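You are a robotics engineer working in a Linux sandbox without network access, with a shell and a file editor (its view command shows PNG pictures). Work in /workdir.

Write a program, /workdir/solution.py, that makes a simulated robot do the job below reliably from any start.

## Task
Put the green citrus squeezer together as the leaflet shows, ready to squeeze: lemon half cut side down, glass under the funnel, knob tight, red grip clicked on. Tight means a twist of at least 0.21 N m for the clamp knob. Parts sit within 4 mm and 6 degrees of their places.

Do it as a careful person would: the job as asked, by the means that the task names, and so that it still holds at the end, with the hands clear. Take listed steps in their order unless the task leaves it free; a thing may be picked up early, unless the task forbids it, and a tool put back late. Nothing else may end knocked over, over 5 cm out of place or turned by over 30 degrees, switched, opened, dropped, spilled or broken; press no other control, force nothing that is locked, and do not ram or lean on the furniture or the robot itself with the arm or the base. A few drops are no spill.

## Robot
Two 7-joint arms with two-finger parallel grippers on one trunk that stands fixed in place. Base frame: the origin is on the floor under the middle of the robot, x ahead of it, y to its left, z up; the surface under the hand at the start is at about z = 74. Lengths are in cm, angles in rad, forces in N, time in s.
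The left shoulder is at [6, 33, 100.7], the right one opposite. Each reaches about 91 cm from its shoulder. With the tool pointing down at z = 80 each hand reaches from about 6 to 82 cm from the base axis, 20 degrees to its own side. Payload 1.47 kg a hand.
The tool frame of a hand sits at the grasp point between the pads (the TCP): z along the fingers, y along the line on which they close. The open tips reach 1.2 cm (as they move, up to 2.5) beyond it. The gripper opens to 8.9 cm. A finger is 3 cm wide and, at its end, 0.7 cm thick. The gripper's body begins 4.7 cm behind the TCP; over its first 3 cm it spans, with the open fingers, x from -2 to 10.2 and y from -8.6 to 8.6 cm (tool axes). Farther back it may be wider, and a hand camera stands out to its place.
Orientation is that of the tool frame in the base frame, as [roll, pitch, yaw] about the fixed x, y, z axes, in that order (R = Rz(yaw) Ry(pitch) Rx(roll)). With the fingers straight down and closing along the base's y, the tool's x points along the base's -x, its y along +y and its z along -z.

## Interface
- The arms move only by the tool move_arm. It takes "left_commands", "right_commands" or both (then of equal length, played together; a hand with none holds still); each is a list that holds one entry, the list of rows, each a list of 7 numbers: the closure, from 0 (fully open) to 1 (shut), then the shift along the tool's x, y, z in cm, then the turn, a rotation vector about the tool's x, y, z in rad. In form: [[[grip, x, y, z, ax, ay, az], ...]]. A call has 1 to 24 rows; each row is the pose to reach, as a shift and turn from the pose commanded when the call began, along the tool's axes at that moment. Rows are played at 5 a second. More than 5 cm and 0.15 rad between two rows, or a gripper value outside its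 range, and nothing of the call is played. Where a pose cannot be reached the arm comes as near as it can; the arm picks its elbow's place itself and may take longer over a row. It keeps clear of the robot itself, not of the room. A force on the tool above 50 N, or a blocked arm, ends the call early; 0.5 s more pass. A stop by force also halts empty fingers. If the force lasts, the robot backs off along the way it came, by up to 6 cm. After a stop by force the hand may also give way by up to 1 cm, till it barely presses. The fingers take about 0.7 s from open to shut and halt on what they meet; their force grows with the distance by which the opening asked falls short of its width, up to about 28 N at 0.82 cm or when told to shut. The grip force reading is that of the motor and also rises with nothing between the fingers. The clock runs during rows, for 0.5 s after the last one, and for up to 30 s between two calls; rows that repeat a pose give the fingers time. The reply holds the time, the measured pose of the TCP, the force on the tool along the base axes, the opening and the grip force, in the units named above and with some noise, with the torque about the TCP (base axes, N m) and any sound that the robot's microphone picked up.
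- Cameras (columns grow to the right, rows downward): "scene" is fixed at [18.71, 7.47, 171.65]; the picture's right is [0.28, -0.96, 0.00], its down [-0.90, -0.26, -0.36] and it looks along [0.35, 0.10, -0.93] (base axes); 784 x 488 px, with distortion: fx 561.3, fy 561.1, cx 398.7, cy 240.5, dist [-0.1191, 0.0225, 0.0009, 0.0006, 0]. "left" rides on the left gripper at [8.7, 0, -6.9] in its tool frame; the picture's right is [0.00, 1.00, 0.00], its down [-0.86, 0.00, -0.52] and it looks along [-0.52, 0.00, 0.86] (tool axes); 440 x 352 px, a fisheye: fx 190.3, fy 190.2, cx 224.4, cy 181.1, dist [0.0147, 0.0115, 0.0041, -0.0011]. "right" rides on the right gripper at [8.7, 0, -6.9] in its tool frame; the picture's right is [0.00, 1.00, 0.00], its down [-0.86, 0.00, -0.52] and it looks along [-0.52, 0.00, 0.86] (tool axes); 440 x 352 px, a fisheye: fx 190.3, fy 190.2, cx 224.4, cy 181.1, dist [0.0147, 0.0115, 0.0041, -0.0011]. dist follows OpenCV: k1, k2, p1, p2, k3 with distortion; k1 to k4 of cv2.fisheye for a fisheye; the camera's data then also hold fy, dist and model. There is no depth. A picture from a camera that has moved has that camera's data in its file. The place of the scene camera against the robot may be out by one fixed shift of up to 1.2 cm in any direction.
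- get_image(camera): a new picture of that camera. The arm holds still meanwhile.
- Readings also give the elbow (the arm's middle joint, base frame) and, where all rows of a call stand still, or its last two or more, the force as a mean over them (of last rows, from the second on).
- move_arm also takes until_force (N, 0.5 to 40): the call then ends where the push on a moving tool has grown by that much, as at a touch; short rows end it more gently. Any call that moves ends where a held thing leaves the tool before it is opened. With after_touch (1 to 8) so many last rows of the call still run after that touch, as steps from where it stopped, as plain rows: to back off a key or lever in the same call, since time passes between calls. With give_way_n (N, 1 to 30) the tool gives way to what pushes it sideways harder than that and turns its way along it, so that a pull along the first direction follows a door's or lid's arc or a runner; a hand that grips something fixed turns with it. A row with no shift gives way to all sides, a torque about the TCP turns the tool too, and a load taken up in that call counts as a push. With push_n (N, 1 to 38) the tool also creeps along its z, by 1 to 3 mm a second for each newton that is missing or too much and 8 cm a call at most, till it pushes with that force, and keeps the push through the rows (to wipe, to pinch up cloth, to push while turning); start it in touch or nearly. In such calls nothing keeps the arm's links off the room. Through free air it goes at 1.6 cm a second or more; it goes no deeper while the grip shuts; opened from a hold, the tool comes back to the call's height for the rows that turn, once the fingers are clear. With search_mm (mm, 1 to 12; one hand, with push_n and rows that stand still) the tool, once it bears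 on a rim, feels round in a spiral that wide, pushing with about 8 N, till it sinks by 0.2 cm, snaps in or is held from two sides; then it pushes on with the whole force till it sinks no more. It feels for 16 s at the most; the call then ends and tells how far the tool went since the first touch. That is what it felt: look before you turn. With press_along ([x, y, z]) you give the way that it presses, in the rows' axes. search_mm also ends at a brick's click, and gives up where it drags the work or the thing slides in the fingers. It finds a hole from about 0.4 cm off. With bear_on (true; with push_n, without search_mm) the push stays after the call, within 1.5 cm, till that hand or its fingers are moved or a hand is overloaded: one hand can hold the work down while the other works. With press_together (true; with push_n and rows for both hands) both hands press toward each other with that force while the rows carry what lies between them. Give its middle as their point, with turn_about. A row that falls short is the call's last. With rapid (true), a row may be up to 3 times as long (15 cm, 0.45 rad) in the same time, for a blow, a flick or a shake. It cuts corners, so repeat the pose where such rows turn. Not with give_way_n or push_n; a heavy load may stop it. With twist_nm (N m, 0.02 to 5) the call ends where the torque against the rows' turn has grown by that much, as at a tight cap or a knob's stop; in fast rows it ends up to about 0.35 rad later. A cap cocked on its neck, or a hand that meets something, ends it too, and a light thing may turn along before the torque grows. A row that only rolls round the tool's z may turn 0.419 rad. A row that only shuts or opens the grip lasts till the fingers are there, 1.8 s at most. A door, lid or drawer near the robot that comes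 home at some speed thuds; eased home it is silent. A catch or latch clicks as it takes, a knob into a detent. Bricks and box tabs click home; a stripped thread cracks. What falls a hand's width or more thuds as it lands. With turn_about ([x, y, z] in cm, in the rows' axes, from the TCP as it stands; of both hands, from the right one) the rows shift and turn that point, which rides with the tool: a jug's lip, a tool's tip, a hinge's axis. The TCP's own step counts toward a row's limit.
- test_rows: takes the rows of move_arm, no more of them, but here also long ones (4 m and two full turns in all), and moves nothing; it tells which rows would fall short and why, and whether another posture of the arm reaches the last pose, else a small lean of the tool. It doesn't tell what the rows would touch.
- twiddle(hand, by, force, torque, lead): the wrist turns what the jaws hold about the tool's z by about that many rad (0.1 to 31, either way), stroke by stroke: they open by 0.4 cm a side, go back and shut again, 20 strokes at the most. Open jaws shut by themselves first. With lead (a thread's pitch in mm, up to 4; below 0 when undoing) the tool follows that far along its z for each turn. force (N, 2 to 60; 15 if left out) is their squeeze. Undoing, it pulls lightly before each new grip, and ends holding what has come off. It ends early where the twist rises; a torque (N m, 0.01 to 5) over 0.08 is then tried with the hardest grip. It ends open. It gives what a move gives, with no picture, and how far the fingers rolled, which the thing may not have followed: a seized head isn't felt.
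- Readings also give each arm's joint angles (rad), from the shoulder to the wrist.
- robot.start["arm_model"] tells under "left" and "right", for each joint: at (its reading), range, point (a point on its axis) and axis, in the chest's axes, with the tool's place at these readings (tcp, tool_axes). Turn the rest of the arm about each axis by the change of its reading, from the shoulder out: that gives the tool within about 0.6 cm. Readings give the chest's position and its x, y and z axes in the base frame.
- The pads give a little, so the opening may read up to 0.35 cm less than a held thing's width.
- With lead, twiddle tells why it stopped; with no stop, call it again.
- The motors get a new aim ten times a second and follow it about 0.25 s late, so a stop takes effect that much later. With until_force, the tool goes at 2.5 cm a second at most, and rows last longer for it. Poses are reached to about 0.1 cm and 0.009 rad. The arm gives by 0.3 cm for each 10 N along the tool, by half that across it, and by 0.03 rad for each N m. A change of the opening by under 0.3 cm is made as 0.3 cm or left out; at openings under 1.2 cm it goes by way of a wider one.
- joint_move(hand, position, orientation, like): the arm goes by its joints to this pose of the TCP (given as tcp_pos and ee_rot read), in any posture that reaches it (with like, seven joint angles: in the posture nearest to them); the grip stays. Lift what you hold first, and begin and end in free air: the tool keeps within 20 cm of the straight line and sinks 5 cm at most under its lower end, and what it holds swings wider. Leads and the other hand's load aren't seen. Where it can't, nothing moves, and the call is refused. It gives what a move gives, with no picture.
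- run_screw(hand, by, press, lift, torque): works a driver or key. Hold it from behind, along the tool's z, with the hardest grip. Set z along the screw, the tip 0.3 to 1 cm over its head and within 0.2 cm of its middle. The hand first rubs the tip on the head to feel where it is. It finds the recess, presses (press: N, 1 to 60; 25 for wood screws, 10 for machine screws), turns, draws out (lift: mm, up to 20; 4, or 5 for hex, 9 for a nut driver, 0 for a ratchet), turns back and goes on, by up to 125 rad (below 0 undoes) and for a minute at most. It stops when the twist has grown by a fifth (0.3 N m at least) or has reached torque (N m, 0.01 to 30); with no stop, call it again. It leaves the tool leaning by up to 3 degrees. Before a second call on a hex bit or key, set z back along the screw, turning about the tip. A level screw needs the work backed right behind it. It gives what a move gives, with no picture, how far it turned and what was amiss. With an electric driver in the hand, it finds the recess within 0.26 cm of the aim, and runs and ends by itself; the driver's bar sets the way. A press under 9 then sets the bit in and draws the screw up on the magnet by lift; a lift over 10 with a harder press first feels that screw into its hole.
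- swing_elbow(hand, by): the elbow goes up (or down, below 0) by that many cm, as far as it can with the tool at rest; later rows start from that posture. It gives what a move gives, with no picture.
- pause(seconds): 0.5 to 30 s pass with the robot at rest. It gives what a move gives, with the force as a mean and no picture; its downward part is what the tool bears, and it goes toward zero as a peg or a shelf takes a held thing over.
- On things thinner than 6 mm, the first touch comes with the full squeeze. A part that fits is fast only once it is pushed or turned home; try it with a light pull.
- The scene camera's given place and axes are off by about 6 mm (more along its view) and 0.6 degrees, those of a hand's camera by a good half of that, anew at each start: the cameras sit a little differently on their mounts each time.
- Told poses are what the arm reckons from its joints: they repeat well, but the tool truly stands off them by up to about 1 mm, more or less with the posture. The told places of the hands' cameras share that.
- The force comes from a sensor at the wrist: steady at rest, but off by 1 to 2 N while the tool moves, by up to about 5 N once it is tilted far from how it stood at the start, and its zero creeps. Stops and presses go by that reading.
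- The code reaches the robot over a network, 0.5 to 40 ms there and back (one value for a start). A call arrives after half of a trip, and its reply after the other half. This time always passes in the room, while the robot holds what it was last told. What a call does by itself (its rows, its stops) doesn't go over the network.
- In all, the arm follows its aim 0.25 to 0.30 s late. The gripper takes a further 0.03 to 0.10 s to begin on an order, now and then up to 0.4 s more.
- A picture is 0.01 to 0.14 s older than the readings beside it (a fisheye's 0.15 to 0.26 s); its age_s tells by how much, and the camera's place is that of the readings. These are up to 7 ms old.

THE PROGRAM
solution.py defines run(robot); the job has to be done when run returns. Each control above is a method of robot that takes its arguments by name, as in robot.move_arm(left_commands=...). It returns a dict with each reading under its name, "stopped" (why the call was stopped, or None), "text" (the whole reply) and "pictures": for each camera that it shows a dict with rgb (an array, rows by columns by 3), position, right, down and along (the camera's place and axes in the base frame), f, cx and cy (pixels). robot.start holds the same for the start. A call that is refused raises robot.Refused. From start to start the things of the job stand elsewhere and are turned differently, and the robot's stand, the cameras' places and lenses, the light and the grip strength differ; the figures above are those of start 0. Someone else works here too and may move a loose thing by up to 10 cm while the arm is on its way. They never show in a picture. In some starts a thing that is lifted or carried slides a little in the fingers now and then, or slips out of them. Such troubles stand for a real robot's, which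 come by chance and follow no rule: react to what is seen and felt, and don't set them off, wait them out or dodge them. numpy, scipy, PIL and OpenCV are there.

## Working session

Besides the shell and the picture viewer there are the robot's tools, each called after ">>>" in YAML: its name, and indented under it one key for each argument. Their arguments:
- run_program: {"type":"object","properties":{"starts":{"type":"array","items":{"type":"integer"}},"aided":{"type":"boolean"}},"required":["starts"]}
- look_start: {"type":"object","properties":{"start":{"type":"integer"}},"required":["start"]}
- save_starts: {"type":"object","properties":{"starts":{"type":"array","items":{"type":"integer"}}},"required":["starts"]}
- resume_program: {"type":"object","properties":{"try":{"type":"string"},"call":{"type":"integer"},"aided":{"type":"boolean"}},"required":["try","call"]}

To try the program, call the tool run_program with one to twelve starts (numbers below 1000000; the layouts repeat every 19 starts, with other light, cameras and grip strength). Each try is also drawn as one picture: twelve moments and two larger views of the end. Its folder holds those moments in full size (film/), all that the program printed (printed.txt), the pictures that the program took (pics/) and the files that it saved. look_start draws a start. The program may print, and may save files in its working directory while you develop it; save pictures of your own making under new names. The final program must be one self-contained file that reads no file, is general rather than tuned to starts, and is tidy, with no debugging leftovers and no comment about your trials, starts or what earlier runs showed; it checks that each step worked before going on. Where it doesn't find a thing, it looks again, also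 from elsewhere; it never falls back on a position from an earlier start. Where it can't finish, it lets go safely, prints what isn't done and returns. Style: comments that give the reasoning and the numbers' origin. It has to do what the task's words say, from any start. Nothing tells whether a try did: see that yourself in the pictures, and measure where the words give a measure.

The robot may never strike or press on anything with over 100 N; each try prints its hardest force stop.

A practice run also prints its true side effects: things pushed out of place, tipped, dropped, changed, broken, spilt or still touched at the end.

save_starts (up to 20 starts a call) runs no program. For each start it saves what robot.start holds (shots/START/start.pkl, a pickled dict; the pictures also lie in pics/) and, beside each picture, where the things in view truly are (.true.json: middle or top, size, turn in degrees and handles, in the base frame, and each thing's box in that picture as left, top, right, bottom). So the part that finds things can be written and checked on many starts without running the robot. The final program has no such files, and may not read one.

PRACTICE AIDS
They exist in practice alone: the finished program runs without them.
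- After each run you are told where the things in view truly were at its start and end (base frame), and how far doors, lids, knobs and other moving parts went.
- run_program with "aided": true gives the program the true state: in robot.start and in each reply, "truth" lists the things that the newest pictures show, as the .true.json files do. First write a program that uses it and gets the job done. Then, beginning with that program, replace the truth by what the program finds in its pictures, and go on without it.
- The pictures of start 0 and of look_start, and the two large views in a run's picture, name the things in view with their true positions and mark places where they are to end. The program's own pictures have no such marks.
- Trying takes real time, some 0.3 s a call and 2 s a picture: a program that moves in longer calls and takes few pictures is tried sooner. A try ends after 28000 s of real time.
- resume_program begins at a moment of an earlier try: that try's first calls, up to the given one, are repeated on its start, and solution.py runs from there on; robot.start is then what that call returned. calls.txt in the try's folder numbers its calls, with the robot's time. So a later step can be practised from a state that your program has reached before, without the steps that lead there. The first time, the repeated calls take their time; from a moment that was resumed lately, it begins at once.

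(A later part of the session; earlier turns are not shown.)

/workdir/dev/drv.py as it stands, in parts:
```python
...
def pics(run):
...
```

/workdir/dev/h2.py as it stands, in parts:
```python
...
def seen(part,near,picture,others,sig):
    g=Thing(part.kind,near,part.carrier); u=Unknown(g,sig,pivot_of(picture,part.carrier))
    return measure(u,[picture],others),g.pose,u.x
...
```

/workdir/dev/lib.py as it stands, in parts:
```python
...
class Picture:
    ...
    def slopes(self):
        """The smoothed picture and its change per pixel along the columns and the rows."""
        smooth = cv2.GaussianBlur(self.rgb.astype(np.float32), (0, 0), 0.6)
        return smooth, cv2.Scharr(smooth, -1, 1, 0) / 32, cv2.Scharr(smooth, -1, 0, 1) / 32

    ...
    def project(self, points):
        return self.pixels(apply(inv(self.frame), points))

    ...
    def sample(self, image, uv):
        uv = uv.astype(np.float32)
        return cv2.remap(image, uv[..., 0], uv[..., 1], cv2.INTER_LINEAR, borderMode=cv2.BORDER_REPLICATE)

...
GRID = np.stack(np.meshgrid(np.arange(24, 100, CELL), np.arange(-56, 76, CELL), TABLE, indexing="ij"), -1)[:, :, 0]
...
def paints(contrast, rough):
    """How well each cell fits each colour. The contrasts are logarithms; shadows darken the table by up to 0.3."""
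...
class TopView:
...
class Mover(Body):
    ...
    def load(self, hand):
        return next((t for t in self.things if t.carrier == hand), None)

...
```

```bash
cd /workdir && cat > dev/expo.py <<'E'
import pickle,glob,numpy as np,sys
out=[]
for f in glob.glob('/workdir/shots/*/start.pkl'):
    try: d=pickle.load(open(f,'rb'))
    except Exception: continue
    row=[]
    for h in ('left','right'):
        p=d['pictures'][h]; R=np.array([p['right'],p['down'],p['along']]); pos=np.array(p['position'])
        g=np.stack(np.meshgrid(np.arange(45,70,1.),np.arange(-18,18,1.)+pos[1],74.),-1).reshape(-1,3); c=(g-pos)@R.T
        r=np.hypot(c[:,0],c[:,1]); t=np.arctan2(r,c[:,2]); u=(p['f']*c[:,0]*t/r+p['cx']).astype(int); v=(p['f']*c[:,1]*t/r+p['cy']).astype(int)
        ok=(u>0)&(u<440)&(v>0)&(v<220); px=np.asarray(p['rgb'])[v[ok],u[ok]]
        row+=[np.median(px[:,0]),np.median(px[:,2]),(px[:,0]>250).mean()] if ok.any() else [0,0,0]
    out.append((max(row[1],row[4]),f.split('/')[-2],row))
out.sort(reverse=True); print(len(out))
for o in out[:int(sys.argv[1])]+out[-3:]: print(o[1],np.round(o[2],2))
print(sorted((min(o[2][1],o[2][4]),o[1]) for o in out)[:4])
E
python3 dev/expo.py 8
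```

```text
39
150 [254.   232.5    0.64 219.   186.     0.  ]
18 [189. 165.   0. 193. 176.   0.]
9 [238.   175.     0.38 221.   159.     0.  ]
1003 [199. 164.   0. 206. 173.   0.]
1013 [195.5 166.    0.  181.  142.    0. ]
8 [202. 164.   0. 172. 141.   0.]
1011 [174. 164.   0. 163. 148.   0.]
13 [187. 160.   0. 163. 140.   0.]
16 [163. 116.   0. 168. 125.   0.]
1016 [169. 124.   0. 161. 118.   0.]
1004 [159. 116.   0. 140. 102.   0.]
[(np.float64(102.0), '1004'), (np.float64(105.0), '12'), (np.float64(110.0), '1019'), (np.float64(112.0), '2')]
```

>>> save_starts:
  starts: [1020,1021,1022,1023,1024,1025,1026,1027,1028,1029,1030,1031,1032,1033,1034,1035,1036,1037,1038,1039]

```text
shots/1020: start.pkl, pics/000_scene.true.json, pics/000_right.true.json, pics/000_left.true.json
shots/1021: start.pkl, pics/000_scene.true.json, pics/000_right.true.json, pics/000_left.true.json
shots/1022: start.pkl, pics/000_scene.true.json, pics/000_right.true.json, pics/000_left.true.json
shots/1023: start.pkl, pics/000_scene.true.json, pics/000_right.true.json, pics/000_left.true.json
shots/1024: start.pkl, pics/000_scene.true.json, pics/000_right.true.json, pics/000_left.true.json
shots/1025: start.pkl, pics/000_scene.true.json, pics/000_right.true.json, pics/000_left.true.json
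shots/1026: start.pkl, pics/000_scene.true.json, pics/000_right.true.json, pics/000_left.true.json
shots/1027: start.pkl, pics/000_scene.true.json, pics/000_right.true.json, pics/000_left.true.json
shots/1028: start.pkl, pics/000_scene.true.json, pics/000_right.true.json, pics/000_left.true.json
shots/1029: start.pkl, pics/000_scene.true.json, pics/000_right.true.json, pics/000_left.true.json
shots/1030: start.pkl, pics/000_scene.true.json, pics/000_right.true.json, pics/000_left.true.json
shots/1031: start.pkl, pics/000_scene.true.json, pics/000_right.true.json, pics/000_left.true.json
shots/1032: start.pkl, pics/000_scene.true.json, pics/000_right.true.json, pics/000_left.true.json
shots/1033: start.pkl, pics/000_scene.true.json, pics/000_right.true.json, pics/000_left.true.json
shots/1034: start.pkl, pics/000_scene.true.json, pics/000_right.true.json, pics/000_left.true.json
shots/1035: start.pkl, pics/000_scene.true.json, pics/000_right.true.json, pics/000_left.true.json
shots/1036: start.pkl, pics/000_scene.true.json, pics/000_right.true.json, pics/000_left.true.json
shots/1037: start.pkl, pics/000_scene.true.json, pics/000_right.true.json, pics/000_left.true.json
shots/1038: start.pkl, pics/000_scene.true.json, pics/000_right.true.json, pics/000_left.true.json
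shots/1039: start.pkl, pics/000_scene.true.json, pics/000_right.true.json, pics/000_left.true.json
```

>>> save_starts:
  starts: [1040,1041,1042,1043,1044,1045,1046,1047,1048,1049,1050,1051,1052,1053,1054,1055,1056,1057,1058,1059]

```text
shots/1040: start.pkl, pics/000_scene.true.json, pics/000_right.true.json, pics/000_left.true.json
shots/1041: start.pkl, pics/000_scene.true.json, pics/000_right.true.json, pics/000_left.true.json
shots/1042: start.pkl, pics/000_scene.true.json, pics/000_right.true.json, pics/000_left.true.json
shots/1043: start.pkl, pics/000_scene.true.json, pics/000_right.true.json, pics/000_left.true.json
shots/1044: start.pkl, pics/000_scene.true.json, pics/000_right.true.json, pics/000_left.true.json
shots/1045: start.pkl, pics/000_scene.true.json, pics/000_right.true.json, pics/000_left.true.json
shots/1046: start.pkl, pics/000_scene.true.json, pics/000_right.true.json, pics/000_left.true.json
shots/1047: start.pkl, pics/000_scene.true.json, pics/000_right.true.json, pics/000_left.true.json
shots/1048: start.pkl, pics/000_scene.true.json, pics/000_right.true.json, pics/000_left.true.json
shots/1049: start.pkl, pics/000_scene.true.json, pics/000_right.true.json, pics/000_left.true.json
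shots/1050: start.pkl, pics/000_scene.true.json, pics/000_right.true.json, pics/000_left.true.json
shots/1051: start.pkl, pics/000_scene.true.json, pics/000_right.true.json, pics/000_left.true.json
shots/1052: start.pkl, pics/000_scene.true.json, pics/000_right.true.json, pics/000_left.true.json
shots/1053: start.pkl, pics/000_scene.true.json, pics/000_right.true.json, pics/000_left.true.json
shots/1054: start.pkl, pics/000_scene.true.json, pics/000_right.true.json, pics/000_left.true.json
shots/1055: start.pkl, pics/000_scene.true.json, pics/000_right.true.json, pics/000_left.true.json
shots/1056: start.pkl, pics/000_scene.true.json, pics/000_right.true.json, pics/000_left.true.json
shots/1057: start.pkl, pics/000_scene.true.json, pics/000_right.true.json, pics/000_left.true.json
shots/1058: start.pkl, pics/000_scene.true.json, pics/000_right.true.json, pics/000_left.true.json
shots/1059: start.pkl, pics/000_scene.true.json, pics/000_right.true.json, pics/000_left.true.json
```

>>> save_starts:
  starts: [1060,1061,1062,1063,1064,1065,1066,1067,1068,1069,1070,1071,1072,1073,1074,1075,1076,1077,1078,1079]

```text
shots/1060: start.pkl, pics/000_scene.true.json, pics/000_right.true.json, pics/000_left.true.json
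shots/1061: start.pkl, pics/000_scene.true.json, pics/000_right.true.json, pics/000_left.true.json
shots/1062: start.pkl, pics/000_scene.true.json, pics/000_right.true.json, pics/000_left.true.json
shots/1063: start.pkl, pics/000_scene.true.json, pics/000_right.true.json, pics/000_left.true.json
shots/1064: start.pkl, pics/000_scene.true.json, pics/000_right.true.json, pics/000_left.true.json
shots/1065: start.pkl, pics/000_scene.true.json, pics/000_right.true.json, pics/000_left.true.json
shots/1066: start.pkl, pics/000_scene.true.json, pics/000_right.true.json, pics/000_left.true.json
shots/1067: start.pkl, pics/000_scene.true.json, pics/000_right.true.json, pics/000_left.true.json
shots/1068: start.pkl, pics/000_scene.true.json, pics/000_right.true.json, pics/000_left.true.json
shots/1069: start.pkl, pics/000_scene.true.json, pics/000_right.true.json, pics/000_left.true.json
shots/1070: start.pkl, pics/000_scene.true.json, pics/000_right.true.json, pics/000_left.true.json
shots/1071: start.pkl, pics/000_scene.true.json, pics/000_right.true.json, pics/000_left.true.json
shots/1072: start.pkl, pics/000_scene.true.json, pics/000_right.true.json, pics/000_left.true.json
shots/1073: start.pkl, pics/000_scene.true.json, pics/000_right.true.json, pics/000_left.true.json
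shots/1074: start.pkl, pics/000_scene.true.json, pics/000_right.true.json, pics/000_left.true.json
shots/1075: start.pkl, pics/000_scene.true.json, pics/000_right.true.json, pics/000_left.true.json
shots/1076: start.pkl, pics/000_scene.true.json, pics/000_right.true.json, pics/000_left.true.json
shots/1077: start.pkl, pics/000_scene.true.json, pics/000_right.true.json, pics/000_left.true.json
shots/1078: start.pkl, pics/000_scene.true.json, pics/000_right.true.json, pics/000_left.true.json
shots/1079: start.pkl, pics/000_scene.true.json, pics/000_right.true.json, pics/000_left.true.json
```

```bash
cd /workdir && sed -i 's/out.append((max(row\[1\],row\[4\])/out.append((max(row[0],row[3])/' dev/expo.py && python3 dev/expo.py 10
```

```text
99
150 [254.   232.5    0.64 219.   186.     0.  ]
1052 [2.22e+02 1.51e+02 1.70e-01 2.41e+02 1.76e+02 2.30e-01]
9 [238.   175.     0.38 221.   159.     0.  ]
1045 [2.33e+02 1.66e+02 5.00e-02 1.91e+02 1.35e+02 0.00e+00]
1025 [2.20e+02 1.58e+02 0.00e+00 2.03e+02 1.53e+02 1.00e-02]
1061 [219. 163.   0. 187. 140.   0.]
1042 [217. 146.   0. 170. 133.   0.]
4 [2.15e+02 1.59e+02 2.00e-02 2.01e+02 1.52e+02 0.00e+00]
7 [213. 153.   0. 209. 156.   0.]
1027 [213.  166.    0.  155.5 117.    0. ]
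1031 [155. 129.   0. 154. 125.   0.]
1051 [140. 115.   0. 149. 117.   0.]
1020 [143. 108.   0. 135. 117.   0.]
[(np.float64(102.0), '1004'), (np.float64(105.0), '12'), (np.float64(108.0), '1020'), (np.float64(110.0), '1019')]
```

>>> run_program:
  starts: [1052,9,1045,1004]
  aided: true

```text
start 1052: the program ran to its end; ended at 374 s after 105 calls; force stops 0; side effects: none; picture: runs/089_start1052/film.png
truly, at the start (base frame, cm): squeezer stand middle [65.0, 16.5, 85.8], turned 85.0 degrees; drip dish middle [36.9, 29.6, 74.7], turned 174.0 degrees; juice glass middle [37.5, 48.1, 76.8], turned -103.0 degrees; spacer sleeve middle [44.9, 11.3, 76.4], turned 56.0 degrees; spacer sleeve middle [67.1, 28.6, 76.4], turned 8.0 degrees; funnel bracket middle [61.7, 46.0, 74.9], turned 125.0 degrees; juice funnel middle [46.8, 28.6, 76.2], turned 89.0 degrees; round strainer middle [46.3, 3.1, 74.8], turned -107.0 degrees; small lemon half middle [69.1, 0.3, 75.7], turned -122.0 degrees; squeezer head middle [36.6, -20.4, 78.1], turned 24.0 degrees; lever rod middle [56.2, -8.1, 74.7], turned 71.0 degrees; clamp knob middle [39.0, -8.3, 75.0], turned 64.0 degrees; lever grip middle [45.7, -6.7, 75.2], turned -60.0 degrees
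truly, at the end (base frame, cm): squeezer stand middle [65.0, 16.5, 85.8], turned 85.0 degrees; drip dish middle [36.9, 29.6, 74.7], turned 174.0 degrees; juice glass middle [37.5, 48.1, 76.8], turned -103.0 degrees; spacer sleeve middle [44.9, 11.3, 76.4], turned 56.0 degrees; spacer sleeve middle [67.1, 28.6, 76.4], turned 8.0 degrees; funnel bracket middle [61.7, 46.0, 74.9], turned 125.0 degrees; juice funnel middle [46.8, 28.6, 76.2], turned 89.0 degrees; round strainer middle [46.3, 3.1, 74.8], turned -107.0 degrees; small lemon half middle [69.1, 0.3, 75.7], turned -122.0 degrees; squeezer head middle [36.6, -20.4, 78.1], turned 24.0 degrees; lever rod middle [56.2, -8.1, 74.7], turned 71.0 degrees; clamp knob middle [39.0, -8.3, 75.0], turned 64.0 degrees; lever grip middle [45.7, -6.7, 75.2], turned -60.0 degrees; mill paddle middle [40.2, 71.0, 78.7], turned -90.0 degrees; cup deck middle [55.7, -60.8, 75.7], turned -90.0 degrees; thumb nut middle [50.2, 67.0, 74.6], turned -90.0 degrees
['dish not fitted', 'glass not fitted'] 373.8 cpu 128

start 9: the program ran to its end; ended at 159 s after 53 calls; force stops 0; side effects: none; picture: runs/089_start9/film.png
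truly, at the start (base frame, cm): squeezer stand middle [52.0, -1.9, 85.8], turned 168.0 degrees; drip dish middle [37.5, -4.0, 74.7], turned -37.0 degrees; juice glass middle [46.8, 13.3, 76.8], turned -68.0 degrees; spacer sleeve middle [62.0, -20.6, 76.4], turned 133.0 degrees; spacer sleeve middle [48.5, 27.6, 76.4], turned -171.0 degrees; funnel bracket middle [67.4, 14.2, 74.9], turned 179.0 degrees; juice funnel middle [67.3, 0.9, 76.2], turned 132.0 degrees; round strainer middle [60.9, -37.3, 74.8], turned 137.0 degrees; small lemon half middle [41.3, -38.1, 75.7], turned 76.0 degrees; squeezer head middle [46.9, -26.2, 78.1], turned -66.0 degrees; lever rod middle [70.3, -25.6, 74.7], turned 98.0 degrees; clamp knob middle [40.7, -14.3, 75.0], turned 113.0 degrees; lever grip middle [64.4, -8.2, 75.2], turned -82.0 degrees; crank knob middle [41.2, 40.5, 75.6], turned -90.0 degrees; crown nut middle [50.2, 40.5, 74.8], turned -90.0 degrees
truly, at the end (base frame, cm): squeezer stand middle [52.0, -1.9, 85.8], turned 168.0 degrees; drip dish middle [37.5, -4.0, 74.7], turned -37.0 degrees; juice glass middle [46.8, 13.3, 76.8], turned -68.0 degrees; spacer sleeve middle [62.0, -20.6, 76.4], turned 133.0 degrees; spacer sleeve middle [48.5, 27.6, 76.4], turned -171.0 degrees; funnel bracket middle [67.4, 14.2, 74.9], turned 179.0 degrees; juice funnel middle [67.3, 0.9, 76.2], turned 132.0 degrees; round strainer middle [60.9, -37.3, 74.8], turned 137.0 degrees; small lemon half middle [41.3, -38.1, 75.7], turned 76.0 degrees; squeezer head middle [46.9, -26.2, 78.1], turned -66.0 degrees; lever rod middle [70.3, -25.6, 74.7], turned 98.0 degrees; clamp knob middle [40.7, -14.3, 75.0], turned 113.0 degrees; lever grip middle [64.4, -8.2, 75.2], turned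 -82.0 degrees; mill paddle middle [40.2, 51.0, 78.7], turned -90.0 degrees; crank knob middle [41.2, 40.5, 75.6], turned -90.0 degrees; thumb nut middle [50.2, 52.5, 74.6], turned -90.0 degrees
['dish not fitted', 'glass not fitted'] 159.3 cpu 27

start 1045: the program ran to its end; ended at 156 s after 51 calls; force stops 0; side effects: none; picture: runs/089_start1045/film.png
truly, at the start (base frame, cm): squeezer stand middle [57.6, 10.0, 85.8], turned -87.0 degrees; drip dish middle [40.8, 22.4, 74.7], turned 119.0 degrees; juice glass middle [38.8, 44.5, 76.8], turned 64.0 degrees; spacer sleeve middle [66.4, 32.8, 76.4], turned 38.0 degrees; spacer sleeve middle [49.8, 21.1, 76.4], turned -106.0 degrees; funnel bracket middle [52.4, 47.2, 74.9], turned 87.0 degrees; juice funnel middle [57.9, 34.1, 76.2], turned -44.0 degrees; round strainer middle [36.4, -17.0, 74.8], turned 117.0 degrees; small lemon half middle [45.3, -11.2, 75.7], turned 104.0 degrees; squeezer head middle [53.2, -2.5, 78.1], turned -95.0 degrees; lever rod middle [60.6, -15.5, 74.7], turned 69.0 degrees; clamp knob middle [40.6, 2.9, 75.0], turned 63.0 degrees; lever grip middle [66.3, -5.0, 75.2], turned 137.0 degrees; crank knob middle [41.2, 60.5, 75.6], turned -90.0 degrees; crown nut middle [50.2, 60.5, 74.8], turned -90.0 degrees; thumb nut middle [50.2, 67.0, 74.6], turned -90.0 degrees
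truly, at the end (base frame, cm): squeezer stand middle [57.6, 10.0, 85.8], turned -87.0 degrees; drip dish middle [40.8, 22.4, 74.7], turned 119.0 degrees; juice glass middle [38.8, 44.5, 76.8], turned 64.0 degrees; spacer sleeve middle [66.4, 32.8, 76.4], turned 38.0 degrees; spacer sleeve middle [49.8, 21.1, 76.4], turned -106.0 degrees; funnel bracket middle [52.4, 47.2, 74.9], turned 87.0 degrees; juice funnel middle [57.9, 34.1, 76.2], turned -44.0 degrees; round strainer middle [36.4, -17.0, 74.8], turned 117.0 degrees; small lemon half middle [45.3, -11.2, 75.7], turned 104.0 degrees; squeezer head middle [53.2, -2.5, 78.1], turned -95.0 degrees; lever rod middle [60.6, -15.5, 74.7], turned 69.0 degrees; clamp knob middle [40.6, 2.9, 75.0], turned 63.0 degrees; lever grip middle [66.3, -5.0, 75.2], turned 137.0 degrees; crank knob middle [41.2, 60.5, 75.6], turned -90.0 degrees; crown nut middle [50.2, 60.5, 74.8], turned -90.0 degrees; mill paddle middle [40.2, 71.0, 78.7], turned -90.0 degrees
['dish not fitted', 'glass not fitted'] 156.2 cpu 32

start 1004: the program ran to its end; ended at 153 s after 52 calls; force stops 0; side effects: none; picture: runs/089_start1004/film.png
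truly, at the start (base frame, cm): squeezer stand middle [57.8, 6.3, 85.8], turned -82.0 degrees; drip dish middle [71.6, 19.6, 74.7], turned 94.0 degrees; juice glass middle [51.0, 37.6, 76.8], turned 6.0 degrees; spacer sleeve middle [48.6, 23.3, 76.4], turned 159.0 degrees; spacer sleeve middle [42.6, 6.7, 76.4], turned 17.0 degrees; funnel bracket middle [51.1, 48.3, 74.9], turned 87.0 degrees; juice funnel middle [73.3, 3.7, 76.2], turned -53.0 degrees; round strainer middle [51.8, -12.5, 74.8], turned -112.0 degrees; small lemon half middle [39.9, -4.6, 75.7], turned -30.0 degrees; squeezer head middle [48.0, -25.1, 78.1], turned -129.0 degrees; lever rod middle [67.1, -16.0, 74.7], turned 87.0 degrees; clamp knob middle [59.8, -21.1, 75.0], turned 119.0 degrees; lever grip middle [60.0, -12.2, 75.2], turned -154.0 degrees; crank knob middle [46.2, 55.5, 75.6], turned -90.0 degrees; crown nut middle [55.2, 55.5, 74.8], turned -90.0 degrees
truly, at the end (base frame, cm): squeezer stand middle [57.8, 6.3, 85.8], turned -82.0 degrees; drip dish middle [71.6, 19.6, 74.7], turned 94.0 degrees; juice glass middle [51.0, 37.6, 76.8], turned 6.0 degrees; spacer sleeve middle [48.6, 23.3, 76.4], turned 159.0 degrees; spacer sleeve middle [42.6, 6.7, 76.4], turned 17.0 degrees; funnel bracket middle [51.1, 48.3, 74.9], turned 87.0 degrees; juice funnel middle [73.3, 3.7, 76.2], turned -53.0 degrees; round strainer middle [51.8, -12.5, 74.8], turned -112.0 degrees; small lemon half middle [39.9, -4.6, 75.7], turned -30.0 degrees; squeezer head middle [48.0, -25.1, 78.1], turned -129.0 degrees; lever rod middle [67.1, -16.0, 74.7], turned 87.0 degrees; clamp knob middle [59.8, -21.1, 75.0], turned 119.0 degrees; lever grip middle [60.0, -12.2, 75.2], turned -154.0 degrees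; crank knob middle [46.2, 55.5, 75.6], turned -90.0 degrees; mill paddle middle [45.2, 66.0, 78.7], turned -90.0 degrees; crown nut middle [55.2, 55.5, 74.8], turned -90.0 degrees
['dish not fitted', 'glass not fitted'] 153.1 cpu 25
```

```bash
cd /workdir/dev && export OMP_NUM_THREADS=1 OPENBLAS_NUM_THREADS=1 && grep -h "found\|TROUBLE\|calib" ../runs/089_*/notes.txt; cat aid.py | head -30; ls ../runs/*/pics*.pkl | tr '\n' ' '; cat > n3.py <<'E'
from drv import *
import sys
run=sys.argv[1]; b,P=pics(run); ims=[]
last=P[max(P)]
fix={p.camera.name:p.camera.fix for p in P.values()}
for k in map(int,sys.argv[2].split(',')):
    p=P[k]; p.camera.fix=fix[p.camera.name]; v=TopView(p)
    rgb=v.picture.sample(v.picture.slopes[0],v.picture.project(GRID)).clip(0,255)*v.seen[...,None]
    t=rgb.copy(); t[v.table]*=(0.6,1,0.6)
    o=np.dstack([v.paints['odd'],v.paints['clear'],v.paints['odd']//2+60*v.seen])*v.seen[...,None]
    ims.append(np.hstack([x[::-1,::-1][40:,60:500].astype(np.uint8) for x in (rgb,t,o)]))
cv2.imwrite('/workdir/dev/mont.png',np.vstack(ims)[...,::-1])
E
python3 n3.py 089_start1052 1,2,3,4
```

```text
  38 p12      94 calibrated [0.69 0.68 0.67 0.65 0.60 0.66 0.72 0.64]
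  49 p16     141 found stand leaflet sleeve dish grip sleeve strainer knob bracket funnel head lemon rod glass other
  38 p12      94 calibrated [0.69 0.70 0.68 0.70 0.73 0.75 0.75 0.76]
  49 p16     141 found stand leaflet dish sleeve grip head knob lemon sleeve strainer bracket funnel rod glass other
  38 p12      95 calibrated [0.66 0.67 0.69 0.65 0.69 0.61 0.71 0.67]
 104 p36     367 found stand leaflet sleeve sleeve lemon strainer funnel glass dish bracket rod other
  37 p12      89 calibrated [0.72 0.60 0.60 0.70 0.66 0.63 0.72 0.66]
  51 p16     147 found stand leaflet lemon sleeve grip knob sleeve dish head funnel strainer bracket rod glass other
import sys; sys.path[:0]=['/workdir/dev','/workdir']
from lib import *
NAMES={'squeezer stand':'stand','drip dish':'dish','juice glass':'glass','spacer sleeve':'sleeve','funnel bracket':'bracket','juice funnel':'funnel','round strainer':'strainer','small lemon half':'lemon','squeezer head':'head','lever rod':'rod','clamp knob':'knob','lever grip':'grip'}
BACK=dict(stand=(4.7,0),bracket=(4.38,0),head=(3.9,0.55))
def resting(kind,x,y,yaw): return yawed(yaw,(x,y,TABLE)) @ LYING.get(kind,np.eye(4))
def conv(t):
    k=NAMES[t['name']]; x,y,z=t['centre']; a=np.radians(t['yaw']-90)
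    if k in BACK:
        b,dy=BACK[k]; o=np.array([x,y,0])-b*heading(a)-dy*heading(a+np.pi/2)
        return Thing(k,resting(k,o[0],o[1],a))
    if k=='rod':
        a=np.radians(t['yaw']+180); o=np.array([x,y,0])-1.9*heading(a)
        return Thing(k,resting(k,o[0],o[1],a))
    return Thing(k,resting(k,x,y,a))
def board(xc,yc):
    return np.array([(xc-9.7+.4*z,yc+y,TABLE+z) for z in np.arange(0,27,1.2) for y in np.arange(-21,21.1,1.2)])
def world(T):
    things=[conv(t) for t in T if t['name'] in NAMES]; pts=[np.zeros((0,3))]; wall=94
    for t in T:
        if t['name'] in NAMES: continue
        if 'citrus' in t['name']: pts.append(board(*t['centre'][:2])); wall=t['centre'][0]+9.7
        elif 'leaflet' not in t['name']:
            r=max(t['size'][:2] if t['tilt']<45 else t['size'])/2
            s=Shape(1,.8).lathe([(r,0),(r,t['foot_top_z'][1]-74)]); pts.append(s.skin+[*t['centre'][:2],74])
    return things,np.vstack(pts),wall
import pickle,time
from vt import rect,sheet,lab,proj
def load_log(fn,s):
    st=pickle.load(open(f'/workdir/shots/{s}/start.pkl','rb'))
    class R: start=st
../runs/024_start0/pics.pkl ../runs/024_start2/pics.pkl ../runs/025_start0/pics.pkl ../runs/026_start39/pics.pkl ../runs/026_start42/pics.pkl ../runs/026_start43/pics.pkl ../runs/026_start47/pics.pkl ../runs/027_start42/pics.pkl ../runs/028_start56/pics.pkl ../runs/029_start50/pics.pkl ../runs/030_start51/pics.pkl ../runs/031_start54/pics.pkl ../runs/033_start60/pics.pkl ../runs/033_start61/pics.pkl ../runs/033_start62/pics.pkl ../runs/033_start63/pics.pkl ../runs/033_start65/pics.pkl ../runs/033_start66/pics.pkl ../runs/033_start75/pics.pkl ../runs/034_start60/pics.pkl ../runs/034_start62/pics.pkl ../runs/035_start59/pics.pkl ../runs/039_start94/pics.pkl ../runs/040_start94/pics.pkl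 ../runs/041_start81/pics.pkl ../runs/042_start98/pics.pkl ../runs/043_start81/pics.pkl ../runs/044_start81/pics.pkl ../runs/045_start105/pics.pkl ../runs/047_start105/pics.pkl ../runs/048_start102/pics.pkl ../runs/050_start102/pics.pkl ../runs/051_start102/pics.pkl ../runs/052_start104/pics.pkl ../runs/053_start104/pics.pkl ../runs/054_start104/pics.pkl ../runs/055_start100/pics.pkl ../runs/058_start115/pics.pkl ../runs/060_start119/pics.pkl ../runs/062_start120/pics.pkl ../runs/064_start120/pics.pkl ../runs/065_start120/pics.pkl ../runs/066_start112/pics.pkl ../runs/067_start122/pics.pkl ../runs/069_start133/pics.pkl ../runs/070_start120/pics.pkl ../runs/071_start120/pics.pkl ../runs/072_start120/pics.pkl ../runs/073_start120/pics.pkl ../runs/074_start120/pics.pkl ../runs/075_start122/pics.pkl ../runs/076_start123/pics.pkl ../runs/077_start123/pics.pkl ../runs/080_start200/pics.pkl ../runs/080_start201/pics.pkl ../runs/080_start202/pics.pkl ../runs/080_start203/pics.pkl ../runs/080_start204/pics.pkl ../runs/080_start205/pics.pkl ../runs/081_start200/pics.pkl ../runs/081_start203/pics.pkl ../runs/084_start150/pics.pkl ../runs/089_start1004/pics.pkl ../runs/089_start1045/pics.pkl ../runs/089_start1052/pics.pkl ../runs/089_start9/pics.pkl 
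```

View /workdir/dev/mont.png

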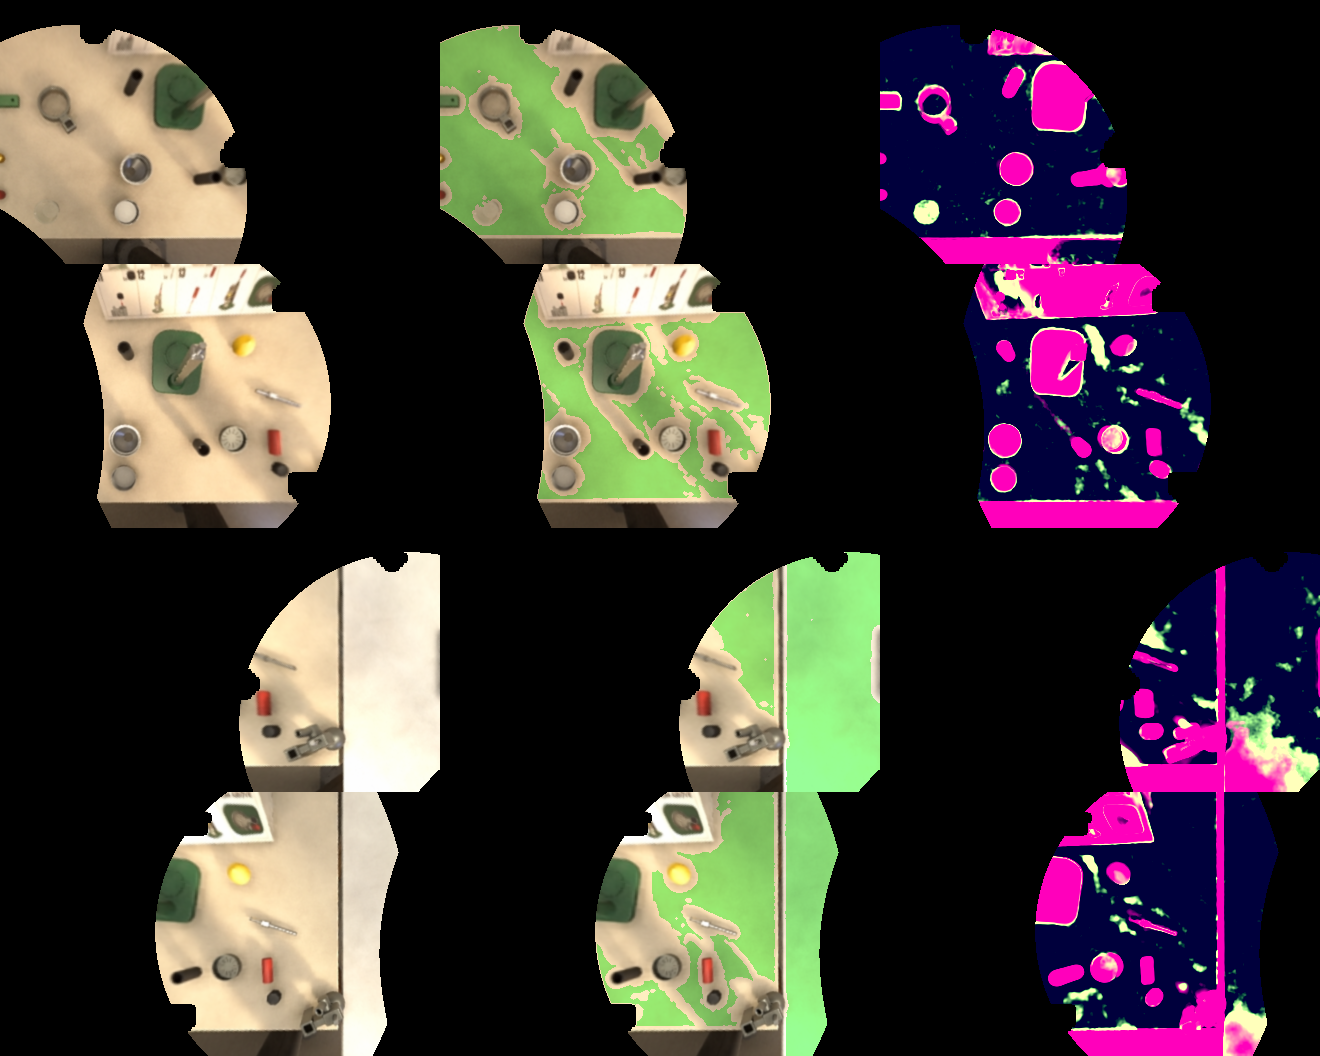

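```bash
cd /workdir && cat > dev/n4.py <<'E'
import pickle,glob,numpy as np,cv2
ims=[]
for s in range(1000,1080):
    try: d=pickle.load(open(f'/workdir/shots/{s if s>1000 else 150}/start.pkl','rb'))
    except Exception: continue
    im=cv2.resize(np.asarray(d['pictures']['right']['rgb'])[:270,20:420],(160,108),interpolation=cv2.INTER_AREA).copy(); cv2.putText(im,str(s%100),(1,12),0,0.45,(0,255,0),1); ims.append(im)
cv2.imwrite('/workdir/dev/mont.png',np.vstack([np.hstack(ims[i:i+8]) for i in range(0,80,8)])[...,::-1])
E
python3 dev/n4.py
```

```text
(no output)
```

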